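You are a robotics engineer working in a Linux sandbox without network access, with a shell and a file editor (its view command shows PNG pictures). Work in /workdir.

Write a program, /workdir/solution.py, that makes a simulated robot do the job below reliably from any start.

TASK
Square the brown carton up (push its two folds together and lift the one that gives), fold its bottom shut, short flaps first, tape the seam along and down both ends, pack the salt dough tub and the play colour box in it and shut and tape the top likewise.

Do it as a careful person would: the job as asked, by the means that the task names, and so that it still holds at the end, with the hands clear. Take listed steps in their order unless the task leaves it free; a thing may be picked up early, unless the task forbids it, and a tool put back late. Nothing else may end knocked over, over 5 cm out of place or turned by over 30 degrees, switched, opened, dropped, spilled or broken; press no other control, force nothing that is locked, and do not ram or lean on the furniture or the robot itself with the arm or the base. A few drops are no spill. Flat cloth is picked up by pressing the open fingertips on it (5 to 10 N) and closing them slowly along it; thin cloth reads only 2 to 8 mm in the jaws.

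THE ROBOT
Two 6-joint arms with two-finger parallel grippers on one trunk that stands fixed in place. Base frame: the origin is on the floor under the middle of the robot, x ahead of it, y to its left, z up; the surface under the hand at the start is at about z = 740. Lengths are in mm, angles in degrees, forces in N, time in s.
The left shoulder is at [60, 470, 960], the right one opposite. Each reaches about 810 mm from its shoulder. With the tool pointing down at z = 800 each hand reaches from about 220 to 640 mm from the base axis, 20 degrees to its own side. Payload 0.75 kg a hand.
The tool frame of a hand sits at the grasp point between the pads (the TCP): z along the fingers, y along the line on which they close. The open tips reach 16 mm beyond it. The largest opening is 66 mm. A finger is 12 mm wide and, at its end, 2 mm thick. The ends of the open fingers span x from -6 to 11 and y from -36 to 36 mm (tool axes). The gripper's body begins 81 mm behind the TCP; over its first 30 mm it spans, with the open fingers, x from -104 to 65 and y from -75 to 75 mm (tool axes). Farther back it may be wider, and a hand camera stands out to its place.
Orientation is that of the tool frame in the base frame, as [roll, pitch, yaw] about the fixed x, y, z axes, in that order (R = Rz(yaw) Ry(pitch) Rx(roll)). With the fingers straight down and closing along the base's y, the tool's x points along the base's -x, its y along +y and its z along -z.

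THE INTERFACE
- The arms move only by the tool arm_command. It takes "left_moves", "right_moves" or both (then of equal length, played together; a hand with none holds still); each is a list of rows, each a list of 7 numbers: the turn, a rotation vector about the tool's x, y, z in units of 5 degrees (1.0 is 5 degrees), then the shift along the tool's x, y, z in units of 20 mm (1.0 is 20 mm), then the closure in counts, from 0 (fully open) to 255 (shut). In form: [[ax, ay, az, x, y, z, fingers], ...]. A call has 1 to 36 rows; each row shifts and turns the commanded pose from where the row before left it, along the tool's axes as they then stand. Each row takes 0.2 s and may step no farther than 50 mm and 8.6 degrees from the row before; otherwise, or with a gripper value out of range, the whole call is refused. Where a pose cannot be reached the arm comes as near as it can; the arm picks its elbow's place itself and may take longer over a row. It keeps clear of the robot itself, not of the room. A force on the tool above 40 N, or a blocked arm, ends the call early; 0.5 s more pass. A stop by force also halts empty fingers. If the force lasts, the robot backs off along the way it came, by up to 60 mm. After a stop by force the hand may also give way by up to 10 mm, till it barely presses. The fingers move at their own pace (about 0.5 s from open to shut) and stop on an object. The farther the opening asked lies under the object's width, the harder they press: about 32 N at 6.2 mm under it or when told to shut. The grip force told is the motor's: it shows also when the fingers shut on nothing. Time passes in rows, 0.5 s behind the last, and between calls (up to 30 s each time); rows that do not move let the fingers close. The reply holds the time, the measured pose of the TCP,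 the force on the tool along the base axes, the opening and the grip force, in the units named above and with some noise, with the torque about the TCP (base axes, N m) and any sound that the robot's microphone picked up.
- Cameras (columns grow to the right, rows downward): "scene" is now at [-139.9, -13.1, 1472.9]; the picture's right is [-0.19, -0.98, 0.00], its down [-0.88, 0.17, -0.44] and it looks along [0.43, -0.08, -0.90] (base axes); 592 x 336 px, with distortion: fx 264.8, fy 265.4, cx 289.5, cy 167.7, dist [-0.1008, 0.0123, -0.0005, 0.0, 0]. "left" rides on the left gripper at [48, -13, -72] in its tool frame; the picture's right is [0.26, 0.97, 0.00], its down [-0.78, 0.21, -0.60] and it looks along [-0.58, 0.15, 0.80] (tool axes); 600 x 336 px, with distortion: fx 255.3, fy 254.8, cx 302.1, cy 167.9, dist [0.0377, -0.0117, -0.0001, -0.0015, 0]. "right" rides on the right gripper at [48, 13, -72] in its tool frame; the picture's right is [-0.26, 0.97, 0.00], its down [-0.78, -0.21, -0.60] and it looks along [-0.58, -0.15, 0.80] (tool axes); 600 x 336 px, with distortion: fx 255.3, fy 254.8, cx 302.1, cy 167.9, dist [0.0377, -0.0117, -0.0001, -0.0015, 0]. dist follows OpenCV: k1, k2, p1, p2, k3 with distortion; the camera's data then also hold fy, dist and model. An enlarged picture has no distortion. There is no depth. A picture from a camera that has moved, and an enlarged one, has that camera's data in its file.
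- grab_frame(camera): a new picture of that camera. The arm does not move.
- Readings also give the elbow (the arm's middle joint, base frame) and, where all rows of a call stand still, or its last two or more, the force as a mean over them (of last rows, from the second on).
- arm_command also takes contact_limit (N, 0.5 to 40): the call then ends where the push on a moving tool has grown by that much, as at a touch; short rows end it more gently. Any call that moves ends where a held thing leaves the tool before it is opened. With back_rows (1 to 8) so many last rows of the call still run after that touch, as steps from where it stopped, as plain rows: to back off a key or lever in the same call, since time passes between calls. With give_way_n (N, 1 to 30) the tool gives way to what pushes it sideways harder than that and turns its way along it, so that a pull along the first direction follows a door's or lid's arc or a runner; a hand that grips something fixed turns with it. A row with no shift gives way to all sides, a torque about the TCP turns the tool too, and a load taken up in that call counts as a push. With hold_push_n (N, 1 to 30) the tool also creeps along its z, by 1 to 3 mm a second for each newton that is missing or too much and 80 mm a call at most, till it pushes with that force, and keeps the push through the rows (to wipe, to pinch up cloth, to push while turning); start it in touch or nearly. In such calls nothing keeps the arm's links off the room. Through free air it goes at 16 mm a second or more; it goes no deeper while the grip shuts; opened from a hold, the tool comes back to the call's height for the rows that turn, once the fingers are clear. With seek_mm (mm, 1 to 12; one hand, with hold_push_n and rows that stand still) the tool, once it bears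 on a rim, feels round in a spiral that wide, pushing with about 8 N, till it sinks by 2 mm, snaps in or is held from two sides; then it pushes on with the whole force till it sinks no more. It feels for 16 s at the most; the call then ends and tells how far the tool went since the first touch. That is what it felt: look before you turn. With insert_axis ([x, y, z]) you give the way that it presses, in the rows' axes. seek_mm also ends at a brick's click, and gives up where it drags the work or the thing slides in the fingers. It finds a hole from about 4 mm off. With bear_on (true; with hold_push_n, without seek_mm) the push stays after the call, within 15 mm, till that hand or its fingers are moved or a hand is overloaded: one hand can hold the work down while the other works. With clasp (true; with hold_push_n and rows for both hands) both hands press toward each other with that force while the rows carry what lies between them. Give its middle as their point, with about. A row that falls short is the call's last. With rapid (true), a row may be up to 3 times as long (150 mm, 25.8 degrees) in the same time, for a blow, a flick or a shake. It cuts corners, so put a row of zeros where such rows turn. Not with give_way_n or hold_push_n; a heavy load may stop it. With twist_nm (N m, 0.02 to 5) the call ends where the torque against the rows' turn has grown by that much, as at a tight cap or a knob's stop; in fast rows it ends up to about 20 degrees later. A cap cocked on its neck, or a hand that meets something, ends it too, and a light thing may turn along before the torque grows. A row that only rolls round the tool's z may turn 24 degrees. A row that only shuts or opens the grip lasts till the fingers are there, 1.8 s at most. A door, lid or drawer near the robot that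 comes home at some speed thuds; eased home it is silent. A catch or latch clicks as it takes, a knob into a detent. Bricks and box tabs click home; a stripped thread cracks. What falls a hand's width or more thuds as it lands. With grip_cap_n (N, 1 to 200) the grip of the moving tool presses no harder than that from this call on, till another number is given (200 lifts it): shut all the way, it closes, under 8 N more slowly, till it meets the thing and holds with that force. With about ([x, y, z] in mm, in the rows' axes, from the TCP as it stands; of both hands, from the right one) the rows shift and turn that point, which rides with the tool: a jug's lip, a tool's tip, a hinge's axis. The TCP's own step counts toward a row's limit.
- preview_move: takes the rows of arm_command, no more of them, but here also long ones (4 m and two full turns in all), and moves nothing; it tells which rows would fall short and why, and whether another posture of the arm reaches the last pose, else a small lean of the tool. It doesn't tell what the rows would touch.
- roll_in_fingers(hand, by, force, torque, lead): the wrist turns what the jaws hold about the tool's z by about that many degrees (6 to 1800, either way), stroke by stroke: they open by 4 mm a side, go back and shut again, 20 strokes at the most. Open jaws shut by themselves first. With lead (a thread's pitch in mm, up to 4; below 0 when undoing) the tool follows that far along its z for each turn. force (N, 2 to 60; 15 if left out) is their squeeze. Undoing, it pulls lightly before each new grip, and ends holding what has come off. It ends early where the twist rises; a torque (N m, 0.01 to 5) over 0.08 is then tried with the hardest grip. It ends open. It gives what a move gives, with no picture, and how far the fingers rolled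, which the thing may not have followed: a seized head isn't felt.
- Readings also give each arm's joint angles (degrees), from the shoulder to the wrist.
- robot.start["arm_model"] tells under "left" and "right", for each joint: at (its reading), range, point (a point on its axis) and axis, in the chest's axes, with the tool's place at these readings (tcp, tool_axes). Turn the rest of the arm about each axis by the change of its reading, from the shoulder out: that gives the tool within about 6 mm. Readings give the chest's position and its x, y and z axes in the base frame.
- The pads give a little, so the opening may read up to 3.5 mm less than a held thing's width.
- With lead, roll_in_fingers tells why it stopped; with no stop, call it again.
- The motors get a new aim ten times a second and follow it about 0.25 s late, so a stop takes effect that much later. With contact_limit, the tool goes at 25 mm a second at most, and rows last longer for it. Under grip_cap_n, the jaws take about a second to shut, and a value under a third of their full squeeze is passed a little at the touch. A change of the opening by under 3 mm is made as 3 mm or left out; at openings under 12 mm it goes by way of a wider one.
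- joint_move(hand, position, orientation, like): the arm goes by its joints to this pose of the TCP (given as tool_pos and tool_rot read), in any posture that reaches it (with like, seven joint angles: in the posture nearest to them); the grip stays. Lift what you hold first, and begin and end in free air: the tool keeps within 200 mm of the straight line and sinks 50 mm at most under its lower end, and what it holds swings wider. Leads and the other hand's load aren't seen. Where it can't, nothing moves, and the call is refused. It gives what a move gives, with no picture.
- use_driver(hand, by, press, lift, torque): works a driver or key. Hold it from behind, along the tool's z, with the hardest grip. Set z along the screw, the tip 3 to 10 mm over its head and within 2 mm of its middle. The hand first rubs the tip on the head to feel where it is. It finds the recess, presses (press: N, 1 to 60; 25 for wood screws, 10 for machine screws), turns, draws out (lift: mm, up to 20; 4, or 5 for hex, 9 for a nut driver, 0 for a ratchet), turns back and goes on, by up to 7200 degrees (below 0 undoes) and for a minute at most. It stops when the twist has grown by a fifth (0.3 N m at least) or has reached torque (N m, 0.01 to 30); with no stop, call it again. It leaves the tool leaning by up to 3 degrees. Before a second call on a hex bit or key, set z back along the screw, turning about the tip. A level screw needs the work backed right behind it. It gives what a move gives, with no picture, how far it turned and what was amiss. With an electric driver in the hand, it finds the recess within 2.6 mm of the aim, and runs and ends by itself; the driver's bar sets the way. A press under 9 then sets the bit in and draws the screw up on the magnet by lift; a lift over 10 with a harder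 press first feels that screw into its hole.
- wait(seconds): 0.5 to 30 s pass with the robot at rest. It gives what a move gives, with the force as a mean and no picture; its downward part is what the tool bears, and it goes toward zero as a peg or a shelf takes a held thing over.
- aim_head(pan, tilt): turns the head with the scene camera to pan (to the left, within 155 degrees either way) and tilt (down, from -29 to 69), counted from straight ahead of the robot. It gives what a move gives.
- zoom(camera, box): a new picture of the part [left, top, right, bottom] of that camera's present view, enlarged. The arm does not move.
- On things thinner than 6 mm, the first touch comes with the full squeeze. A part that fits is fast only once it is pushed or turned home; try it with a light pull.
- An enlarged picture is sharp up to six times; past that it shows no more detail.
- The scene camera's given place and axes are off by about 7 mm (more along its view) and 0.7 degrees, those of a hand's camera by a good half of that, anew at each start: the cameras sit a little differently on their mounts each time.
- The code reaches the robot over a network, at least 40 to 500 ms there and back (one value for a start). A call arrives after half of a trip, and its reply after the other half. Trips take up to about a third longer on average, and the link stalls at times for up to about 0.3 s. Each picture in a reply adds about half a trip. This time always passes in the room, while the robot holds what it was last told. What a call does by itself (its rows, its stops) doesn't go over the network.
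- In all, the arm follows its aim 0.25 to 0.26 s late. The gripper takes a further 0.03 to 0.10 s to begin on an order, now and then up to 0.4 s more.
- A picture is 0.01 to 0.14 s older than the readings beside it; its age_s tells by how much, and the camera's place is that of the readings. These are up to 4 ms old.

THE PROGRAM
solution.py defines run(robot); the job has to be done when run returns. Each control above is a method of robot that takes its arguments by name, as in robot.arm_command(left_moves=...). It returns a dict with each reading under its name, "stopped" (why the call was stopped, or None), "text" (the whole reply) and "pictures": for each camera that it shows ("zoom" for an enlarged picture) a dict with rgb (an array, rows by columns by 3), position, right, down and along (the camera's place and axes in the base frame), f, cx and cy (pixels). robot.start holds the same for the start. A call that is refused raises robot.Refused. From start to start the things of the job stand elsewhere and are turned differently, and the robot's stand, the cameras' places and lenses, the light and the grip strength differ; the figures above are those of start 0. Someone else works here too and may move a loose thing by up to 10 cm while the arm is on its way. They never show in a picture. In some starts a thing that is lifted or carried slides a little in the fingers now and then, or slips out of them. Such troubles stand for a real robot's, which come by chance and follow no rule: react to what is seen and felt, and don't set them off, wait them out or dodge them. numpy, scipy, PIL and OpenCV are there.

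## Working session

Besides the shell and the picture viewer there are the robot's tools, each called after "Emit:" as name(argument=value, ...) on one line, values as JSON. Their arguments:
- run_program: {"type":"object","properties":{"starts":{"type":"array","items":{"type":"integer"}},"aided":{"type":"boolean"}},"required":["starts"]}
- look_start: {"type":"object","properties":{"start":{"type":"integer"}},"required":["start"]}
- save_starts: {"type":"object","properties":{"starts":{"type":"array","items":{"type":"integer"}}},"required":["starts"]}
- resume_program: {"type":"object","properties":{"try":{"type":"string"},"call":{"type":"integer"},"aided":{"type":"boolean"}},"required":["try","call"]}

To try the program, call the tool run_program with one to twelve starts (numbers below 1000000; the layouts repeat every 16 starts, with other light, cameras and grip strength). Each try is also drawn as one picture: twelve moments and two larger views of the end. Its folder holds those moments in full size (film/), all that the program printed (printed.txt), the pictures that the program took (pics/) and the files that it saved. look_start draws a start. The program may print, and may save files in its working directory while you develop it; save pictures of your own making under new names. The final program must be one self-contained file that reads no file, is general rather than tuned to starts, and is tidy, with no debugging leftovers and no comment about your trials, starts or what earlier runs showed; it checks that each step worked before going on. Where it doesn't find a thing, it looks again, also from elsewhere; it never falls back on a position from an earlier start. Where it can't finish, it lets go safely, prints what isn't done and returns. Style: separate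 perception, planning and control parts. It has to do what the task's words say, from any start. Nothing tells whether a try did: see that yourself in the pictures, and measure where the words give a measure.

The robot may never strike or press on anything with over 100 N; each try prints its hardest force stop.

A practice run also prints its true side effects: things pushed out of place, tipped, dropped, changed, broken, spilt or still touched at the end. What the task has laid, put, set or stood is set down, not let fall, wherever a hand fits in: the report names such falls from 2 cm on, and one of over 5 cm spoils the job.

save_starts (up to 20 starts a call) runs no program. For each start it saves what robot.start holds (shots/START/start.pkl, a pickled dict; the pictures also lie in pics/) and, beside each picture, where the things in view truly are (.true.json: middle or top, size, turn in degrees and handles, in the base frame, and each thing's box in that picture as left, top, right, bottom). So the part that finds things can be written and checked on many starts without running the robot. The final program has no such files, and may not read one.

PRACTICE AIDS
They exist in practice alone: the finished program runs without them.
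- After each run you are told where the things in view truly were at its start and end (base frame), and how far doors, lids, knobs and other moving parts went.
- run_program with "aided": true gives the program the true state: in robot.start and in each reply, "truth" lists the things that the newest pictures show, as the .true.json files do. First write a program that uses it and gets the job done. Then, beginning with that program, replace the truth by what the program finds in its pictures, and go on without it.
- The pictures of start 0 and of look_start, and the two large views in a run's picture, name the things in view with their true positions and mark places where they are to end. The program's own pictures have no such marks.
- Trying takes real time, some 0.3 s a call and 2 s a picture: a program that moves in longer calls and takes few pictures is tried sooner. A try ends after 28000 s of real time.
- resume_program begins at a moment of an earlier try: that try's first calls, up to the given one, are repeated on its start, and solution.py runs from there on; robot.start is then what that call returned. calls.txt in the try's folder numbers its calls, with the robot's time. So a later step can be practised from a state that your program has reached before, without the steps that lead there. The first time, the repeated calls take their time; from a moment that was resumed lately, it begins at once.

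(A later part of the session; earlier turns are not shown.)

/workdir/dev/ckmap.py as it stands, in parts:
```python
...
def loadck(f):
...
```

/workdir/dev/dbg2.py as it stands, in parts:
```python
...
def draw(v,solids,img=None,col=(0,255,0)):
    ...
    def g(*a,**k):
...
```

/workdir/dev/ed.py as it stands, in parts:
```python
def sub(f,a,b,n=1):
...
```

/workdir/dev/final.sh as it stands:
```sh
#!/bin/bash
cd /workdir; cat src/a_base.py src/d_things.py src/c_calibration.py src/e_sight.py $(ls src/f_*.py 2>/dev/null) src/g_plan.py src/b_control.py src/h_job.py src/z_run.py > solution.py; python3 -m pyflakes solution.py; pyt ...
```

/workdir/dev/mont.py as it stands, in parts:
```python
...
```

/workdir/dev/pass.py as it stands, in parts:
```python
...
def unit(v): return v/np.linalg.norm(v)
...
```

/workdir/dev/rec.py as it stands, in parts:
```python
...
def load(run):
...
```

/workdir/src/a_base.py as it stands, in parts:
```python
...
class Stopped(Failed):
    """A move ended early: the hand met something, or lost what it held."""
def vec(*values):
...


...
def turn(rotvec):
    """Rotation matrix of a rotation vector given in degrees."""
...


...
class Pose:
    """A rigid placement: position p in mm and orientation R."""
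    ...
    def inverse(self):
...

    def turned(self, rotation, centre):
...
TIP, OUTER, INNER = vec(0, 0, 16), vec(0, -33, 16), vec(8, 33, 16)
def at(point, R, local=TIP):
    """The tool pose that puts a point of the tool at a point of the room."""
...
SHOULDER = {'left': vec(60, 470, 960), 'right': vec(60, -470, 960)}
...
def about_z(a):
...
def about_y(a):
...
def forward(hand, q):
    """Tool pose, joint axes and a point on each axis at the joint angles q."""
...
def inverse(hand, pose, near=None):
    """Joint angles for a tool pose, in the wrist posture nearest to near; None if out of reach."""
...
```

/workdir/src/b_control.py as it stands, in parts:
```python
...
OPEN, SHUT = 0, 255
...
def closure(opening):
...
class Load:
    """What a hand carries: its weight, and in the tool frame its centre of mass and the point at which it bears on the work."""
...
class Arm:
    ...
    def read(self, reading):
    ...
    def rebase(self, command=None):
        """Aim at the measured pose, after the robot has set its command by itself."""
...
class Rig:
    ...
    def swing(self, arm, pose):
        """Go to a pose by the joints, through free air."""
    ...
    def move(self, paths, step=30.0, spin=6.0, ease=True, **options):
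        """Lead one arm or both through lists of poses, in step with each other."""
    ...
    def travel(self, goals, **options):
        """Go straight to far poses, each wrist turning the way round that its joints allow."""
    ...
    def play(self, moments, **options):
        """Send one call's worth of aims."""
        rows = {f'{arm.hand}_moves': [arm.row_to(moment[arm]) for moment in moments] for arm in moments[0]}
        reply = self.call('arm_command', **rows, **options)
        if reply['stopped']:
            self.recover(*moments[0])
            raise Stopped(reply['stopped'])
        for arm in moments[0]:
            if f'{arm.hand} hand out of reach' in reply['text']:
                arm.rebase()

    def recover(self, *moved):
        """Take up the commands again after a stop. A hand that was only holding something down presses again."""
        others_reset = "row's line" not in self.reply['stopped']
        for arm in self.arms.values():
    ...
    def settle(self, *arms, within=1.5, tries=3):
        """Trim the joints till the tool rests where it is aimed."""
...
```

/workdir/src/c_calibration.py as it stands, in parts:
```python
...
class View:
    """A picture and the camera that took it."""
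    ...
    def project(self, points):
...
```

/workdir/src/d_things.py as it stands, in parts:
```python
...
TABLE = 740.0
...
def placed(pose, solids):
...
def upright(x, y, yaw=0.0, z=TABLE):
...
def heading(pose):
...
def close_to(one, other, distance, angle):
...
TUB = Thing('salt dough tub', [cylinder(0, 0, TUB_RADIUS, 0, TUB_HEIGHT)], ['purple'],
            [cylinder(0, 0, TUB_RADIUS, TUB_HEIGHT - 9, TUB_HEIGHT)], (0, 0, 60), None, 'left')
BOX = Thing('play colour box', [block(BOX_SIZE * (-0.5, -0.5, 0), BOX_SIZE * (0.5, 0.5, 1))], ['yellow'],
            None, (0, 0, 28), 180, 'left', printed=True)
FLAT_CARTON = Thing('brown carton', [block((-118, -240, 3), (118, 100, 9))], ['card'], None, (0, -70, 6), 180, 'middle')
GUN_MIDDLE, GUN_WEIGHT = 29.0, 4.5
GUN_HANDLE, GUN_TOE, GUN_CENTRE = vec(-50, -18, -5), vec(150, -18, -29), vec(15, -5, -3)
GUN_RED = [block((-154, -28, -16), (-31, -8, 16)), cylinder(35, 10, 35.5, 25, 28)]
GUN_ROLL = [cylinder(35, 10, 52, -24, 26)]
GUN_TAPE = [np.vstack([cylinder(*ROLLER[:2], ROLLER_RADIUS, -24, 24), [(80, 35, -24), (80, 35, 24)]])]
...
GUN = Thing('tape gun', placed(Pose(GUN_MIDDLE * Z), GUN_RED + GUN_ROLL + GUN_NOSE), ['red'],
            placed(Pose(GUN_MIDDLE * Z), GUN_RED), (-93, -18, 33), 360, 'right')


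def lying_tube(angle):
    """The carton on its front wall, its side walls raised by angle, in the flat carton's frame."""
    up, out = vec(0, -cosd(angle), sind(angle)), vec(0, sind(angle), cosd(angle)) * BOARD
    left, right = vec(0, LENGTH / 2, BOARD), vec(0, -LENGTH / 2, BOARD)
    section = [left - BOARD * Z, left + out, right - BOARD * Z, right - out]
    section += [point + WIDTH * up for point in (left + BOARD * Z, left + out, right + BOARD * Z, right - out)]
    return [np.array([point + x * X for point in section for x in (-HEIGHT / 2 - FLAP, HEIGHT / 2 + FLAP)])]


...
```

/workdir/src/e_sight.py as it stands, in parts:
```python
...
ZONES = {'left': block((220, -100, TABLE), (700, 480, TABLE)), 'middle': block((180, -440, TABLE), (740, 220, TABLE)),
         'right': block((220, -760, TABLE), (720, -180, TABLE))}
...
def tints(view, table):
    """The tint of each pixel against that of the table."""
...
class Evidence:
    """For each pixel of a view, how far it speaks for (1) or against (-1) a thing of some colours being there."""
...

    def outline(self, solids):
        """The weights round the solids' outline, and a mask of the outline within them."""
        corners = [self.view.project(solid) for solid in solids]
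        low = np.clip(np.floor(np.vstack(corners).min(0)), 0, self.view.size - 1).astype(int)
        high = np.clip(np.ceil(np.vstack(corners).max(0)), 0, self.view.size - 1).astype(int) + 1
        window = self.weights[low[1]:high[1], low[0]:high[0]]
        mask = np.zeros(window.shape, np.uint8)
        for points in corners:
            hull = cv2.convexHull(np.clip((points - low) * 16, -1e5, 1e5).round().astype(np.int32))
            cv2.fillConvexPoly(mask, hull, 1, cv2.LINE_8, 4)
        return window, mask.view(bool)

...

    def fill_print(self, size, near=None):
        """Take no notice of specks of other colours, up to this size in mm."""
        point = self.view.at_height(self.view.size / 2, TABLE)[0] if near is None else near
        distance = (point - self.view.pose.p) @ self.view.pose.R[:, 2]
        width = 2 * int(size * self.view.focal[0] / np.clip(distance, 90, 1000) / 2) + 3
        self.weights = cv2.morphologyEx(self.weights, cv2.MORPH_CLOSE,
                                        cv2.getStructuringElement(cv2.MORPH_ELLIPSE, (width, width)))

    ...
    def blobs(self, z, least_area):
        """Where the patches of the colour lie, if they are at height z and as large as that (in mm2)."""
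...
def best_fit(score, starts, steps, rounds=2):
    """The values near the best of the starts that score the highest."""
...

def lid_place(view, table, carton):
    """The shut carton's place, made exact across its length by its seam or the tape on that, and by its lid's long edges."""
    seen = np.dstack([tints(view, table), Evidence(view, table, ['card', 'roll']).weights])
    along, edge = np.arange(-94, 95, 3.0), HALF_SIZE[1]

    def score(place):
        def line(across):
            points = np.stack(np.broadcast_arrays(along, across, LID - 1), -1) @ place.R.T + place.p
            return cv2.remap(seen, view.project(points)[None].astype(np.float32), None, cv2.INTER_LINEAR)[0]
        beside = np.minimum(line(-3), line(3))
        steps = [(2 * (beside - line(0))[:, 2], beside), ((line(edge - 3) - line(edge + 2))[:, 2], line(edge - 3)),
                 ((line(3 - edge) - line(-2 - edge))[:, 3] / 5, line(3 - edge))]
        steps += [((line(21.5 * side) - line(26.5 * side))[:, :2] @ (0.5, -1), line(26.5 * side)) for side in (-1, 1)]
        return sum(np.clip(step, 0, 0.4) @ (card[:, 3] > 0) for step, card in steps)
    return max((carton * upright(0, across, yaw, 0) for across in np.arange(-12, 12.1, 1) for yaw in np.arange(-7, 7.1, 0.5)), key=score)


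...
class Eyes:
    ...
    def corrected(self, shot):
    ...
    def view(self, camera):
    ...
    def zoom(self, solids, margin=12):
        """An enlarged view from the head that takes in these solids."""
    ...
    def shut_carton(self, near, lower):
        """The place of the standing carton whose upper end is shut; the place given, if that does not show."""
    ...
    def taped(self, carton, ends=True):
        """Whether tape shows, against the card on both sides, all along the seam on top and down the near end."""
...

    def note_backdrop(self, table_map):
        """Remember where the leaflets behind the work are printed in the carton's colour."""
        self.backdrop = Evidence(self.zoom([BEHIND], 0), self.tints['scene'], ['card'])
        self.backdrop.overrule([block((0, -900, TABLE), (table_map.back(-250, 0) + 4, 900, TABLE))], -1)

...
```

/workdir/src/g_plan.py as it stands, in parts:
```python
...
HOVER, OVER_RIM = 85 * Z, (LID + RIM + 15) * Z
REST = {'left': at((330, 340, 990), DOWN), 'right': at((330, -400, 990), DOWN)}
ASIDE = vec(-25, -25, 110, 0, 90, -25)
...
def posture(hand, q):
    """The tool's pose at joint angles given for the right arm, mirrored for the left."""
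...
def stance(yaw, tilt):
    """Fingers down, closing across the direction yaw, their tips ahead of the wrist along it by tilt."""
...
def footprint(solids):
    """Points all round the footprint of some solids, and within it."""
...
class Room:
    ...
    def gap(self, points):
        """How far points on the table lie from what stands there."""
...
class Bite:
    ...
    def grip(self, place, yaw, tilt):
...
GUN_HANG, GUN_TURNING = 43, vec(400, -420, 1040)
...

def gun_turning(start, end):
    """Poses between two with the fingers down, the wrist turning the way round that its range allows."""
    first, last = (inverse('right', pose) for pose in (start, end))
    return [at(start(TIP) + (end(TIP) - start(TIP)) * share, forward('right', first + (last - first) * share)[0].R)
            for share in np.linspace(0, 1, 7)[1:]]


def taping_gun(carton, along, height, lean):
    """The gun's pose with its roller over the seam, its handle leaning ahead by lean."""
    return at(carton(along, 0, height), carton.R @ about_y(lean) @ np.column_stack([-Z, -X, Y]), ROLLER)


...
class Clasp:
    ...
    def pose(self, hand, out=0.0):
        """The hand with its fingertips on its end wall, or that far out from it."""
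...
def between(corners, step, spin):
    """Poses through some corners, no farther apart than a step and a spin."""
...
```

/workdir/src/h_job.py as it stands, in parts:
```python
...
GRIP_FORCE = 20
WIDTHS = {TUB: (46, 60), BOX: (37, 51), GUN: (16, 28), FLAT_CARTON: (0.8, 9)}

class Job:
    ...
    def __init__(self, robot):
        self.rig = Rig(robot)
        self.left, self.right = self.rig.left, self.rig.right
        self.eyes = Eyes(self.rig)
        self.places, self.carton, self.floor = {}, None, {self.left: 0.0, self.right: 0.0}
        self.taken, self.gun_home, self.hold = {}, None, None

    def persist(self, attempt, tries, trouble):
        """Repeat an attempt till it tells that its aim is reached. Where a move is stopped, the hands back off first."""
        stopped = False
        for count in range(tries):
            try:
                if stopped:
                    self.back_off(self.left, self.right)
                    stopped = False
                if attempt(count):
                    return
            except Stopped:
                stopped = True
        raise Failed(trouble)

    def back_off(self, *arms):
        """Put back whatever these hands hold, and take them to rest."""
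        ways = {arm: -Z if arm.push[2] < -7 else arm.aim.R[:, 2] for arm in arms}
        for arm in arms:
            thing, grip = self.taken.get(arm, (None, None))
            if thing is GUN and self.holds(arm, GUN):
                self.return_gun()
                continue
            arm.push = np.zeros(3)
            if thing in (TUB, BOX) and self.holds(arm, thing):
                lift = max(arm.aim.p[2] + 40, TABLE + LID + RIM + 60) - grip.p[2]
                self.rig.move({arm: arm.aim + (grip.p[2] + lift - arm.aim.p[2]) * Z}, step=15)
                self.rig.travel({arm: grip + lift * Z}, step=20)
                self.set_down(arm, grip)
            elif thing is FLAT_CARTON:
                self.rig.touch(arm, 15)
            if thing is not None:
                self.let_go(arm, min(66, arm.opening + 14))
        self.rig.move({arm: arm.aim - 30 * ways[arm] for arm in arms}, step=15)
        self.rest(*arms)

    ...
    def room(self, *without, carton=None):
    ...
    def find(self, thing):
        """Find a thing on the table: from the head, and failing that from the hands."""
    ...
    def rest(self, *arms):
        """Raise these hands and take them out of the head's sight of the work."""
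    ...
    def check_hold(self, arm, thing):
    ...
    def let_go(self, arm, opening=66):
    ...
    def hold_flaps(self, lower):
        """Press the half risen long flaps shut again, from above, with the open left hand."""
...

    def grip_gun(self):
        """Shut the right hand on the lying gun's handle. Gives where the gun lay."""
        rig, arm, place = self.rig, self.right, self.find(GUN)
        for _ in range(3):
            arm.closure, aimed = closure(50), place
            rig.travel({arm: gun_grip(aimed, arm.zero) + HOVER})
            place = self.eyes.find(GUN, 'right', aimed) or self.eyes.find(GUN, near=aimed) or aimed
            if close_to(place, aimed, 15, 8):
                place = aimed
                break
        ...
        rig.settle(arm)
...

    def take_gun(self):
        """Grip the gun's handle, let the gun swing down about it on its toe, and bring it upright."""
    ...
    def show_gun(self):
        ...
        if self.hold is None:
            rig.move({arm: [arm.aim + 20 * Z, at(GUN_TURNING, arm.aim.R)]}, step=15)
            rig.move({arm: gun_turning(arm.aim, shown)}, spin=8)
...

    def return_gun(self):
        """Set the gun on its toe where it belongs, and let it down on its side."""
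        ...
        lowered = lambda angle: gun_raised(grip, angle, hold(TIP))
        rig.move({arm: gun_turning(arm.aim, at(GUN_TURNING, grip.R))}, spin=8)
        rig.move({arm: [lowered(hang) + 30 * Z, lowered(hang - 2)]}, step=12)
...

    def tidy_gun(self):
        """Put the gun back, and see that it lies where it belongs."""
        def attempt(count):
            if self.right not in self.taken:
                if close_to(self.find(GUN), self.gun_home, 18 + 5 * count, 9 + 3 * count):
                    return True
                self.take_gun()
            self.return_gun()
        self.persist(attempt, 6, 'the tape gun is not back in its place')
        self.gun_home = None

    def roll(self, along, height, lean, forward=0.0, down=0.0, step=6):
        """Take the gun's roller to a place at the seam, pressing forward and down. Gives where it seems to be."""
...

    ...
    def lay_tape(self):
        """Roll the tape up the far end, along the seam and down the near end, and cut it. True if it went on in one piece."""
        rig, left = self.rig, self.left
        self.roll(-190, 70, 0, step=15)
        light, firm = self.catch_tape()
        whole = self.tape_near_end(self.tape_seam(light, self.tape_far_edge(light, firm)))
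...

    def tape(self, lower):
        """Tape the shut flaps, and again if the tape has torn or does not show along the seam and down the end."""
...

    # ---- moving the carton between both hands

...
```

```bash
cd /workdir; grep -E "^   ! 3[23]" runs/133_start13/log.txt | cut -c1-400; cat > /tmp/q.py <<'E'
import sys; sys.path.insert(0,'/workdir/dev'); from rec import *
np.set_printoptions(precision=1,suppress=True,linewidth=200)
for r in load('133_start13'):
    if 270<=r['n']<=282 or 329<=r['n']<=338:
        a=r['arms']['right']; print(r['n'],r['stack'][:1],'q',a['q'],'aim',a['qa'],'cmd',a['qc'],r['t'])
print(a['zero'])
E
python3 /tmp/q.py; sed -n 332,334p runs/133_start13/calls.txt | cut -c1-300; grep -n -B2 -A3 "held thing left" runs/114_start0/log.txt runs/114_start1/log.txt runs/111_start0/log.txt | cut -c1-220
```

```text
   ! 321 roll:1846 heard: rip
   ! 322 roll:1846 heard: rip
   ! 325 roll:1846 heard: snap
   ! 332 return_gun:1819 right hand out of reach, approached as far as the arm can: row 2 (row 2: joint 6 at its end (1 is at the shoulder); short by 13.0 
   ! 333 return_gun:1821 right hand out of reach, approached as far as the arm can: row 2 (row 2: joint 6 at its end (1 is at the shoulder); short by 11.0 
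   ! 334 return_gun:1822 right hand out of reach, approached as far as the arm can: row 1 (row 1: joint 6 at its end (1 is at the shoulder); short by 8.0 m
   ! 335 return_gun:1824 right hand out of reach, approached as far as the arm can: row 4 (row 4: joint 6 at its end (1 is at the shoulder); short by 5.0 m
   ! 336 return_gun:1824 right hand out of reach, approached as far as the arm can: row 1 (row 1: joint 6 at its end (1 is at the shoulder); short by 25.0 
270 ['grip_gun:1770'] q [ -8.4   8.7 118.9  -0.2  52.  170. ] aim [ -8.5   8.5 119.2   0.   52.3 170.2] cmd [ -9.3   8.5 117.6   2.4  52.1 169. ] 386.1
271 ['grip_gun:1771'] q [ -8.4   8.7 118.9  -0.2  52.  170. ] aim [ -8.5   8.5 119.2   0.   52.3 170.2] cmd [ -9.3   8.5 117.6   2.4  52.1 169. ] 386.1
272 ['grip_gun:1776'] q [ -8.5  16.  122.2   0.   42.  170.2] aim [ -8.5  15.9 122.   -0.   42.1 170.2] cmd [ -9.3  15.9 121.6   2.4  41.8 169. ] 387.5
273 ['grip_gun:1777'] q [ -8.6  20.7 122.7   0.3  36.7 170.2] aim [ -8.5  20.6 122.7  -0.   36.8 170.2] cmd [ -9.3  20.5 122.3   2.4  36.5 169. ] 388.9
274 ['grip_gun:1780'] q [ -8.5  20.8 122.7  -0.1  36.7 170.4] aim [ -8.5  20.6 122.7  -0.   36.8 170.2] cmd [ -9.3  20.5 122.3   2.4  36.5 169. ] 389.8
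275 ['take_gun:1789'] q [ -8.5  20.8 122.8  -0.1  36.6 170.4] aim [ -8.5  20.6 122.7  -0.   36.8 170.2] cmd [ -9.3  20.5 122.3   2.4  36.5 169. ] 390.6
276 ['take_gun:1791'] q [ -6.6  15.9  98.7  -0.3  65.8 172.1] aim [ -6.8  15.3  99.1   0.   65.6 171.9] cmd [ -7.   15.   97.3   2.4  65.6 170.6] 394.2
277 ['take_gun:1792'] q [ -6.7  15.6  99.1  -0.1  65.4 171.8] aim [ -6.8  15.3  99.1   0.   65.6 171.9] cmd [ -7.7  13.2  98.7   3.   65.  169.9] 395.0
278 ['take_gun:1792'] q [ -6.8  15.1  99.4   0.   65.5 171.8] aim [ -6.8  15.3  99.1   0.   65.6 171.9] cmd [ -7.8  12.8  98.8   3.   65.4 169.9] 395.7
279 ['take_gun:1793'] q [ -6.9  14.9  99.5   0.2  65.5 171.5] aim [ -6.8  15.3  99.1   0.   65.6 171.9] cmd [ -7.8  12.8  98.8   3.   65.4 169.9] 396.5
280 ['show_gun:1802'] q [ -1.3   5.9  98.4   0.3  76.7 176.8] aim [   8.4   -3.    94.4    0.    88.7 -172.9] cmd [   8.2   -4.4   92.3    2.7   88.7 -174.2] 398.7
281 ['show_gun:1803'] q [  8.4  -4.   94.   -0.2  87.9 -42.5] aim [  8.4  -3.   94.4  -0.   88.7 -42.8] cmd [  8.2  -4.4  92.3   2.4  88.7 -44.8] 405.5
282 ['show_gun:1808'] q [  8.4  -4.   94.   -0.2  87.9 -42.5] aim [  8.4  -3.   94.4  -0.   88.7 -42.8] cmd [  8.2  -4.4  92.3   2.4  88.7 -44.8] 405.5
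329 ['show_gun:1806'] q [  8.1  -4.   94.    0.2  87.9 -42.8] aim [  8.4  -3.   94.4   0.   88.7 -42.8] cmd [  7.6  -3.3  93.4   2.8  88.4 -44.8] 487.5
330 ['show_gun:1808'] q [  8.1  -4.   94.    0.2  87.9 -42.8] aim [  8.4  -3.   94.4   0.   88.7 -42.8] cmd [  7.6  -3.3  93.4   2.8  88.4 -44.8] 487.5
331 ['return_gun:1818'] q [   8.    -3.8   94.6   -0.1   87.9 -172.6] aim [   8.4   -3.    94.4   -0.    88.7 -172.9] cmd [   7.6   -3.3   93.4    2.8   88.3 -174.9] 492.1
332 ['return_gun:1819'] q [   7.1   -2.8   93.7    0.    87.  -173.5] aim [ -6.   21.3  83.5   0.   75.3 172.7] cmd [ -6.8  20.7  82.5   2.8  75.  170.7] 493.1
333 ['return_gun:1821'] q [   7.1   -1.4   93.7   -0.5   86.4 -173.5] aim [ -6.2  19.2  87.9   0.   72.9 172.5] cmd [ -7.   18.9  86.    2.5  72.6 170.5] 494.1
334 ['return_gun:1822'] q [   7.1   -1.    94.3   -0.6   85.5 -173.5] aim [ -8.5  18.2 122.6   0.   39.2 170.2] cmd [ -9.3  18.  122.1   2.8  38.9 168.2] 494.9
335 ['return_gun:1824'] q [   6.7   -1.    96.9   -0.6   83.2 -173.9] aim [ -0.7   3.9 115.   -0.3  60.4 178.5] cmd [ -1.5   3.9 114.5   2.5  60.2 176.6] 496.2
336 ['return_gun:1824'] q [   6.    -0.9  100.8   -1.2   79.5 -173.9] aim [ -8.5  20.2 123.3   0.   36.5 170.2] cmd [ -9.3  20.1 123.    2.8  36.2 168.2] 497.0
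337 ['let_go:1440'] q [   6.    -0.9  100.8   -1.2   79.4 -173.9] aim [   5.9   -0.9  100.7   -1.2   79.5 -173.9] cmd [   5.1   -1.4   99.7    1.4   79.4 -175.5] 498.0
338 ['rest:1401'] q [   6.    -0.9  100.8   -1.2   79.4 -173.9] aim [   5.9   -0.9  100.7   -1.2   79.5 -173.9] cmd [   5.1   -1.4   99.7    1.4   79.4 -175.5] 498.8
[ 0.5 -0.2  0.6 -2.6  0.1  1.6]
332 493.1 s arm_command
333 494.1 s arm_command
334 494.9 s arm_command
runs/114_start0/log.txt-142-   648 see gun S [ 438.6 -435.1   -5.9]  err [-6.4 -0.1 -0.9]
runs/114_start0/log.txt-143-   650 see gun H [ 442.5 -438.1   -5.3]  err [-2.5 -3.1 -0.3]
runs/114_start0/log.txt:144:   ! 663 take_gun:1724 stopped in row 12 (right hand): the held thing left the tool; the commanded pose is now the measured one
runs/114_start0/log.txt-145-CRASH Failed('the tape does not hold') [('<lambda>', 1938), ('tape', 1836), ('persist', 1284)]
runs/114_start0/log.txt-146-   T crash [ 347 -101  859  138]  t90
--
runs/114_start1/log.txt-69-   held tip[-57. -18.  -5.] beta 55 play -0 twist -0
runs/114_start1/log.txt-70-   G true tip[-48. -20.  -2.] beta 52 play 1 twist -1 op 21.8 q [  8.  -3.  94.   1.  89. -42.]
runs/114_start1/log.txt:71:   ! 440 return_gun:1743 heard: thud stopped in row 24 (right hand): the held thing left the tool; the commanded pose is now the measured one
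runs/114_start1/log.txt:72:   440 BACK OFF ('return_gun:1743', ('stopped in row 24 (right hand): the held thing left the tool; the commanded pose is now 
runs/114_start1/log.txt-73-   T back [ 324 -103  859  137]  t90
runs/114_start1/log.txt-74-   448 fit carton [ 316.9 -104.1  139.3    5.9] ('true', array([ 323.9, -102.5,  859. ,  137. ]))
runs/114_start1/log.txt-75-   454 see gun S [ 273.3 -466.4   55.7]  err [-18.7  10.6  -6.3]
--
runs/111_start0/log.txt-1-   554 see gun S [ 432.2 -437.1   -5.8]  err [-6.8 -1.1 -1.8]
runs/111_start0/log.txt:2:   ! 561 take_gun:1588 stopped in row 6 (right hand): the held thing left the tool; the commanded pose is now the measured one
runs/111_start0/log.txt-3-   held None
runs/111_start0/log.txt-4-   G true tip[-37.  16. 275.] beta 1 play -50 twist -1 op 0.0 q [  8.  -3.  94.  -0.  89. -37.]
runs/111_start0/log.txt-5-CRASH AttributeError("'NoneType' object has no attribute 'p'") [('_tape1', 1939), ('tape', 1673), ('lay_tape', 1630), ('_roll2', 1919), ('roll', 1620), ('__mul__', 69)]
```

```bash
cd /workdir; python3 - <<'E'
import sys; sys.path.insert(0,'/workdir/dev'); from rec import *
for r in load('133_start13'):
    if r['n'] in (268,345): print(r['truth'].get('red tape gun'))
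E
ls runs/126_start5 runs/126_start6 | grep -v "png\|pkl"; grep -h -o "out of reach[^;]*; short by [0-9.]* mm" runs/1[23]*/log.txt | sort | uniq -c | sort -rn | head; grep -c "out of reach" runs/1[23]*/log.txt | tr '\n' ' '; python3 dev/mont.py view/m.png 3 0.8 runs/133_start13/0343_gun.png runs/133_start13/0390_crash.png runs/126_start5/0520_gun.png $(ls runs/126_start5/*crash.png) runs/126_start6/0284_gun.png $(ls runs/126_start6/*crash.png)
```

```text
{'centre': [448.0, -500.0, 769.0], 'yaw': 3.0, 'tilt': 0, 'handles': [[355.0, -522.0, 769.0]]}
{'centre': [319.0, -333.0, 794.0], 'yaw': -28.0, 'tilt': 90, 'handles': [[236.0, -289.0, 788.0]]}
runs/126_start5:
calls.txt
ck_1.txt
ck_2.txt
ck_3.txt
ck_4.txt
ck_5.txt
ck_6.txt
ck_7.txt
film
log.txt
pics
printed.txt
solution.py

runs/126_start6:
calls.txt
ck_1.txt
ck_2.txt
ck_3.txt
ck_4.txt
ck_5.txt
ck_6.txt
ck_7.txt
film
log.txt
pics
printed.txt
solution.py
      1 out of reach, approached as far as the arm can: row 5 (row 5: the arm would meet the other arm; short by 4.0 mm
      1 out of reach, approached as far as the arm can: row 18 (row 18: the arm is stretched; short by 6.0 mm
runs/120_start2/log.txt:2 runs/121_start2/log.txt:0 runs/122_start2/log.txt:0 runs/123_start2/log.txt:1 runs/124_start3/log.txt:0 runs/125_start3/log.txt:0 runs/126_start3/log.txt:0 runs/126_start4/log.txt:0 runs/126_start5/log.txt:1 runs/126_start6/log.txt:0 runs/127_start3/log.txt:0 runs/129_start10/log.txt:0 runs/129_start7/log.txt:0 runs/129_start8/log.txt:0 runs/129_start9/log.txt:4 runs/130_start7/log.txt:0 runs/131_start7/log.txt:0 runs/132_start7/log.txt:0 runs/133_start11/log.txt:0 runs/133_start12/log.txt:0 runs/133_start13/log.txt:6 
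```

View /workdir/view/m.png

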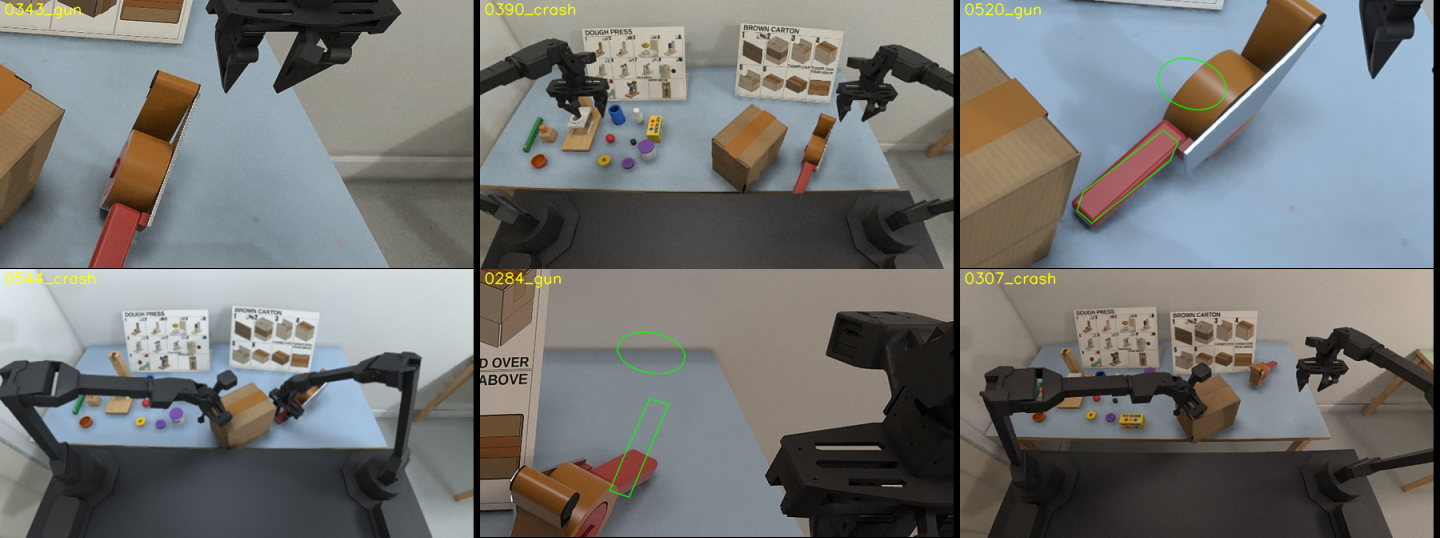

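```bash
cd /workdir; ls runs/133_start13/pics | tail -42 | tr '\n' ' '; cat runs/133_start13/pics/$(ls runs/133_start13/pics | grep zoom.json | tail -1) | head -c 700; python3 dev/mont.py view/m.png 2 1.1 runs/133_start13/0269_gun.png runs/133_start13/0271_gun.png runs/133_start13/0282_held.png runs/126_start5/0499_gun.png
```

```text
404_zoom.json 404_zoom.png 405_zoom.json 405_zoom.png 406_zoom.json 406_zoom.png 407_zoom.json 407_zoom.png 408_zoom.json 408_zoom.png 409_zoom.json 409_zoom.png 414_right.json 414_right.png 415_zoom.json 415_zoom.png 416_zoom.json 416_zoom.png 417_zoom.json 417_zoom.png 418_zoom.json 418_zoom.png 419_zoom.json 419_zoom.png 420_zoom.json 420_zoom.png 424_right.json 424_right.png 425_zoom.json 425_zoom.png 426_zoom.json 426_zoom.png 427_zoom.json 427_zoom.png 428_zoom.json 428_zoom.png 429_zoom.json 429_zoom.png 430_zoom.json 430_zoom.png 432_scene.json 432_scene.png {"position": [-126.9, -0.0, 1493.1], "right": [-0.001, -1.0, 0.0], "down": [-0.7878, 0.0008, -0.616], "along": [0.616, -0.0006, -0.7878], "f": 702.1, "cx": 46.2, "cy": -50.9, "age_s": 0.096}
```

View /workdir/view/m.png

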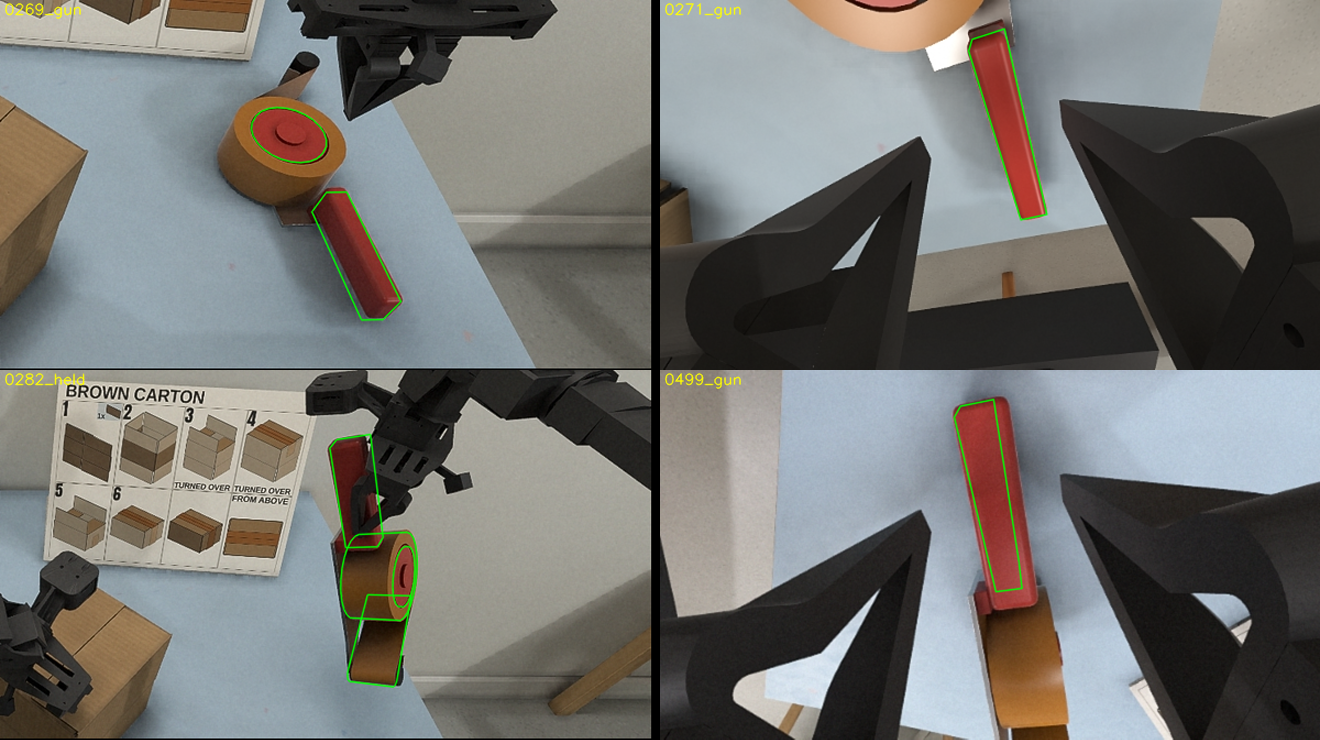

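```bash
cd /workdir
cat > /tmp/e.py <<'E'
exec(open('/workdir/dev/ed.py').read())
# shapes
sub('src/d_things.py','''def lying_tube(angle):''','''FALLEN_GUN, GUN_TAIL = copy(GUN), vec(-115, -18, -5)
GUN_PLATE = [np.array([(x, y, -GUN_MIDDLE) for x, y in ((-45, -35), (-45, 22), (60, 30), (154, -45), (141, -63))], float)]
GUN_RESTS = [Pose(height * Z, about_y(-pitch) @ turn(roll * X))
             for height, pitch, roll in ((GUN_MIDDLE, 0, 0), (GUN_MIDDLE, 0, 180), (51, 17, -90), (46, 7, 90))]


def lying_tube(angle):''')
sub('src/d_things.py','''            placed(Pose(GUN_MIDDLE * Z), GUN_RED), (-93, -18, 33), 360, 'right')


FALLEN''','''            placed(Pose(GUN_MIDDLE * Z), GUN_RED), (-93, -18, 33), 360, 'right')
FALLEN''')
# sight
between('src/e_sight.py','    def outline(self, solids):','    def fill_print(','''    def outline(self, solids, cover=()):
        """The weights round the solids' outline, and a mask of the outline within them, less what other solids cover."""
        corners = [self.view.project(solid) for solid in (*solids, *cover)]
        low = np.clip(np.floor(np.vstack(corners).min(0)), 0, self.view.size - 1).astype(int)
        high = np.clip(np.ceil(np.vstack(corners).max(0)), 0, self.view.size - 1).astype(int) + 1
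        window = self.weights[low[1]:high[1], low[0]:high[0]]
        mask = np.zeros(window.shape, np.uint8)
        for i, points in enumerate(corners):
            hull = cv2.convexHull(np.clip((points - low) * 16, -1e5, 1e5).round().astype(np.int32))
            cv2.fillConvexPoly(mask, hull, int(i < len(solids)), cv2.LINE_8, 4)
        return window, mask.view(bool)

    def score(self, solids, cover=()):
        window, mask = self.outline(solids, cover)
        return float(window[mask].sum())

    def share(self, solids, cover=()):
        """The shares of the solids' outline that speak for and against them."""
        window, mask = self.outline(solids, cover)
        inside = window[mask] if mask.any() else np.zeros(1)
        return float((inside > 0.2).mean()), float((inside < -0.2).mean())

''')
sub('src/e_sight.py','''def lid_place(view''','''def fallen_gun(view, table):
    """The gun's likeliest pose in one view, whichever way up it rests, and whether it truly shows there."""
    red, whole = Evidence(view, table, ['red']), Evidence(view, table, ['red', 'roll'], ['card'])

    def parts(gun):
        side = gun.inverse()(view.pose.p)[2]
        return (placed(gun, GUN_RED if side > GUN_MIDDLE else GUN_RED[:1]), placed(gun, GUN_RED + GUN_ROLL + GUN_TAPE),
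                placed(gun, GUN_PLATE if side < -GUN_MIDDLE else []))

    def score(gun):
        handle, body, plate = parts(gun)
        return red.score(handle, plate) + whole.score(body, plate)

    def fitted(rest):
        anchor = rest(GUN_RED[0].mean(0))
        starts = [(*(place - about_z(yaw) @ anchor)[:2], yaw) for place in red.blobs(TABLE + anchor[2], 500)
                  if 100 < place[0] < 850 and place[1] < 200 for yaw in range(0, 360, 15)]
        return [upright(*best_fit(lambda values: score(upright(*values) * rest), starts, (15, 15, 8), 3)) * rest] if starts else []
    gun = max((gun for rest in GUN_RESTS for gun in fitted(rest)), key=score, default=None)
    if gun is None:
        return None, False
    handle, body, plate = parts(gun)
    return gun, red.share(handle, plate)[0] > 0.3 and whole.share(body, plate)[1] < 0.25


def lid_place(view''')
sub('src/e_sight.py','''    def note_backdrop(''','''    def fallen_gun(self):
        """The pose of the gun, whichever way up it rests; None if the head does not see it."""
        gun = fallen_gun(self.zoom([ZONES['middle'], ZONES['right']], 0), self.tints['scene'])[0]
        gun, shows = gun and fallen_gun(self.zoom(placed(gun, GUN_RED + GUN_TAPE), 30), self.tints['scene']) or (None, False)
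        return gun if shows else None

    def note_backdrop(''')
# plan
between('src/g_plan.py','def gun_turning(','def taping_gun(','''def gun_lifted(grip):
    """The hand's pose at the place where the gun is turned, its wrist rolled as it is at the grip."""
    bearing = lambda point: np.degrees(np.arctan2(*(point - SHOULDER['right'])[1::-1]))
    return at(GUN_TURNING, about_z(bearing(GUN_TURNING) - bearing(grip.p)) @ grip.R)


def gun_turning(start, end):
    """Poses between two with the fingers down, the wrist turning the way round that its range allows."""
    first, last = (inverse('right', pose) for pose in (start, end))
    return [at(start(TIP) + (end(TIP) - start(TIP)) * share, forward('right', first + (last - first) * share)[0].R)
            for share in np.linspace(0, 1, 7)[1:]]


def under(gun):
    """The place on the table of a gun that lies on its side plate with its handle where this one's is."""
    tail = gun(GUN_TAIL)
    return at((*tail[:2], TABLE), about_z(heading(gun)), GUN_TAIL * (1, 1, 0))


def toppling(room, gun):
    """The shut right hand's poses that tip the gun over from its edge: onto its side plate if there is room for that."""
    def path(side, yaw, tilt):
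        way, roll = side * unit(gun.R[:, 2] * (1, 1, 0)), gun(GUN_ROLL[0].mean(0))
        return [at(roll + out * way + rise * Z, stance(heading(gun) + yaw, tilt)) for out, rise in ((-55, 130), (-55, 30), (45, 30))]

    def merit(choice):
        side, _, tilt = choice
        fallen = under(gun) + side * 55 * gun.R[:, 2]
        space = room.gap(footprint(placed(fallen, GUN.body))).min() + 20
        return min(room.ease('right', path(*choice), 0), space, 12) - 3 * side - 0.03 * abs(tilt)
    return path(*max(product((-1, 1), range(0, 360, 30), (0, 20, 40)), key=merit))


def upending(place, R, angles):
    """The hand's poses as it swings the gun about its toe, by the end of its handle."""
    lying = place + GUN_MIDDLE * Z
    return [at(lying.turned(lying.R @ Y * angle, lying(GUN_TOE))(GUN_TAIL), R) for angle in angles]


def fetching(room, gun, home):
    """The hand's poses that take a fallen gun by the end of its handle and upend it, and those that lay it down at home."""
    def paths(spin, tilt, skew):
        yaw, goal = heading(gun) + spin, home * upright(0, 0, skew, 0)
        rising = upending(under(gun), stance(yaw, tilt), [0]) + upending(under(gun), stance(yaw, tilt / 2), range(15, 91, 15))
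        return rising, upending(goal, stance(heading(goal) + spin + 180 * (gun.R[2, 2] < 0), 0), range(90, -1, -15))

    def merit(choice):
        rising, sinking = paths(*choice)
        ease = room.ease('right', [rising[0], rising[0] + HOVER] + sinking[2:], 50)
        return min(ease, 12) - 0.05 * abs(choice[1]) - 0.05 * abs(choice[2])
    return paths(*max(product((0, 180), (0, 20, -20, 35, -35, 50, -50), (0, 35, -35)), key=merit))


''')
# control
sub('src/b_control.py','''            if f'{arm.hand} hand out of reach' in reply['text']:
                arm.rebase()
''','''            if f'{arm.hand} hand out of reach' in reply['text']:
                aim = arm.aim
                arm.rebase()
                if np.linalg.norm(arm.aim.p - aim.p) > 40:
                    raise Stopped('a hand fell short of its aim')
''')
# job
sub('src/h_job.py',"GUN: (16, 28), ","GUN: (16, 28), FALLEN_GUN: (16, 28), ")
sub('src/h_job.py',"self.taken, self.gun_home, self.hold = {}, None, None","self.taken, self.gun_home, self.gun_fell, self.hold = {}, None, False, None")
sub('src/h_job.py','''    def persist(self, attempt, tries, trouble):
        """Repeat an attempt till it tells that its aim is reached. Where a move is stopped, the hands back off first."""''','''    def persist(self, attempt, tries, trouble, *arms):
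        """Repeat an attempt till it tells that its aim is reached. Where a move is stopped, these hands or both back off first."""''')
sub('src/h_job.py','''                    self.back_off(self.left, self.right)
                    stopped = False''','''                    self.back_off(*arms or (self.left, self.right))
                    stopped = False''')
sub('src/h_job.py','''            arm.push = np.zeros(3)
            if thing in (TUB, BOX)''','''            arm.push, self.gun_fell = np.zeros(3), self.gun_fell or thing is GUN
            if thing in (TUB, BOX)''')
sub('src/h_job.py','''            elif thing is FLAT_CARTON:
''','''            elif thing in (FLAT_CARTON, FALLEN_GUN):
''')
sub('src/h_job.py','''    def grip_gun(self):
        """Shut the right hand on the lying gun's handle. Gives where the gun lay."""
        rig, arm, place = self.rig, self.right, self.find(GUN)
''','''    def topple_gun(self, gun):
        """Tip the gun over from its edge."""
        path, self.right.closure = toppling(self.room(GUN), gun), SHUT
        self.rig.travel({self.right: path[0]})
        self.rig.move({self.right: path[1]}, step=12, contact_limit=20)
        self.rig.move({self.right: path[2]}, step=7)

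    def fetch_gun(self, gun):
        """Upend the gun by its handle, whichever side it lies on, and lay it down on its side plate where it belongs."""
        rig, arm = self.rig, self.right
        (rising, sinking), arm.closure = fetching(self.room(GUN), gun, self.gun_home), closure(56)
        rig.travel({arm: rising[0] + 2 * HOVER})
        rig.move({arm: rising[0] + 45 * Z})
        rig.settle(arm)
        rig.move({arm: rising[0]}, step=8, contact_limit=20)
        self.taken[arm] = FALLEN_GUN, rising[0]
        rig.grip(arm, SHUT, grip_cap_n=12)
        self.check_hold(arm, FALLEN_GUN)
        arm.load = Load(GUN_WEIGHT)
        rig.move({arm: rising[1:]}, step=15)
        rig.move({arm: arm.aim + 30 * Z}, step=10, grip_cap_n=200)
        rig.travel({arm: sinking[0] + 30 * Z}, step=15)
        rig.move({arm: sinking[:2]}, step=10)
        arm.load = Load(0.5 * GUN_WEIGHT)
        rig.move({arm: sinking[2:]}, step=12, grip_cap_n=12)
        self.let_go(arm, 50)

    def find_gun(self):
        """Find the gun. If it has fallen, first lay it on its side plate again, near where it belongs."""
        def attempt(_):
            self.rig.swing(self.right, posture('right', ASIDE))
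            gun = self.eyes.fallen_gun()
            if gun is None and self.left.push.any():
                self.back_off(self.left)
                gun = self.eyes.fallen_gun()
            self.rig.swing(self.right, REST['right'])
            if gun is None or gun.R[2, 2] > 0.9 and close_to(gun, self.gun_home, 90, 50):
                self.places[GUN] = self.gun_home if gun is None else under(gun)
                return True
            (self.topple_gun if abs(gun.R[2, 2]) < 0.5 else self.fetch_gun)(gun)
            self.rest(self.right)
        if self.gun_fell and self.gun_home is not None:
            self.persist(attempt, 7, 'the fallen tape gun cannot be picked up', self.right)
        self.gun_fell = False
        return self.find(GUN)

    def grip_gun(self):
        """Shut the right hand on the lying gun's handle. Gives where the gun lay."""
        rig, arm, place = self.rig, self.right, self.find_gun()
''')
sub('src/h_job.py',"[arm.aim + 20 * Z, at(GUN_TURNING, arm.aim.R)]","[arm.aim + 20 * Z, gun_lifted(arm.aim)]")
sub('src/h_job.py',"gun_turning(arm.aim, at(GUN_TURNING, grip.R))","gun_turning(arm.aim, gun_lifted(lowered(hang)))")
between('src/h_job.py','    def tidy_gun(self):','    def roll(self','''    def tidy_gun(self):
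        """Put the gun back, and see that it lies where it belongs."""
        def attempt(count):
            if self.right not in self.taken:
                if close_to(self.find_gun(), self.gun_home, 18 + 5 * count, 9 + 3 * count):
                    return True
                self.take_gun()
            self.return_gun()
        self.persist(attempt, 6, 'the tape gun is not back in its place')

''')
sub('src/h_job.py','''        self.roll(-190, 70, 0, step=15)
        light''','''        light''')
between('src/h_job.py','    def tape(self, lower):','    # ---- moving the carton between','''    def ready_gun(self, lower):
        """Hold the flaps shut with the left hand, and bring the gun before the far end with the right one."""
        def attempt(_):
            if self.gun_fell:
                self.find_gun()
            if not self.left.push.any():
                self.hold_flaps(lower)
            self.carton = self.eyes.shut_carton(self.carton, lower)
            self.take_gun()
            self.roll(-190, 70, 0, step=15)
            return True
        self.persist(attempt, 6, 'the tape gun does not stay in the hand', self.right)

    def tape(self, lower):
        """Tape the shut flaps, and again if the tape has torn or does not show along the seam and down the end."""
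        def attempt(_):
            self.ready_gun(lower)
            whole = self.lay_tape()
            self.tidy_gun()
            self.carton = self.eyes.shut_carton(self.carton, lower)
            return whole and self.eyes.taped(self.carton)
        self.persist(attempt, 6, 'the tape does not hold')

''')
E
python3 /tmp/e.py
cat > /tmp/f.py <<'E'
import sys,time,json; sys.argv=sys.argv[:1]
src=open('/workdir/dev/ckmap.py').read().split("if __name__")[0]; exec(src)
from PIL import Image
out=[]
for run,true,last in (('133_start13',(319,-333,-28),9),('126_start5',(432,-313,-53),14),('126_start6',(624,-364,137),12)):
    j,T=loadck(f'/workdir/runs/{run}/ck_7.txt')
    fs=sorted(glob.glob(f'/workdir/runs/{run}/pics/*_zoom.json'))[-last:]
    k=0
    for f in fs:
        p=json.load(open(f)); p['rgb']=np.array(Image.open(f[:-4]+'png').convert('RGB'))
        v=j.eyes.corrected(('scene',View(p),None)); u=v.project(vec(*true[:2],790)[None])[0]
        if not ((u>0).all() and (u<v.size).all()) or k>=3: continue
        k+=1; t=time.time(); g,s=fallen_gun(v,j.eyes.tints['scene'])
        print(run,f[-14:],g and (g.p,round(heading(g)),g.R[2]),s,true,round(time.time()-t,1))
        out.append(draw(v,placed(g,GUN_RED+GUN_ROLL+GUN_TAPE+GUN_PLATE) if g else []))
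while len(out)%3: out.append(out[0]*0)
cv2.imwrite('/workdir/view/m.png',cv2.resize(np.vstack([np.hstack(out[i:i+3]) for i in range(0,len(out),3)]),None,fx=.8,fy=.8,interpolation=3))
E
python3 /tmp/f.py
```

```text
133_start13 /419_zoom.json (array([ 317.94, -336.99,  791.  ]), -29, array([ 0.29, -0.96,  0.  ])) True (319, -333, -28) 0.2
133_start13 /420_zoom.json (array([ 328.4 , -344.48,  791.  ]), -30, array([ 0.29, -0.96,  0.  ])) True (319, -333, -28) 0.2
133_start13 /425_zoom.json (array([ 321.34, -338.85,  791.  ]), -29, array([ 0.29, -0.96,  0.  ])) True (319, -333, -28) 0.2
126_start5 /562_zoom.json (array([ 435.64, -312.42,  791.  ]), -50, array([ 0.29, -0.96,  0.  ])) False (432, -313, -53) 0.2
126_start5 /563_zoom.json (array([ 438.48, -311.96,  791.  ]), -50, array([ 0.29, -0.96,  0.  ])) False (432, -313, -53) 0.2
126_start5 /564_zoom.json (array([ 435.58, -313.08,  791.  ]), -51, array([ 0.29, -0.96,  0.  ])) False (432, -313, -53) 0.2
126_start6 /325_zoom.json (array([ 794.37, -542.43,  769.  ]), -47, array([ 0.,  0., -1.])) True (624, -364, 137) 0.2
126_start6 /326_zoom.json (array([ 623.76, -357.59,  786.  ]), 140, array([0.12, 0.99, 0.  ])) True (624, -364, 137) 0.2
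126_start6 /331_zoom.json (array([ 820.09, -534.17,  786.  ]), -47, array([0.12, 0.99, 0.  ])) True (624, -364, 137) 0.2
```

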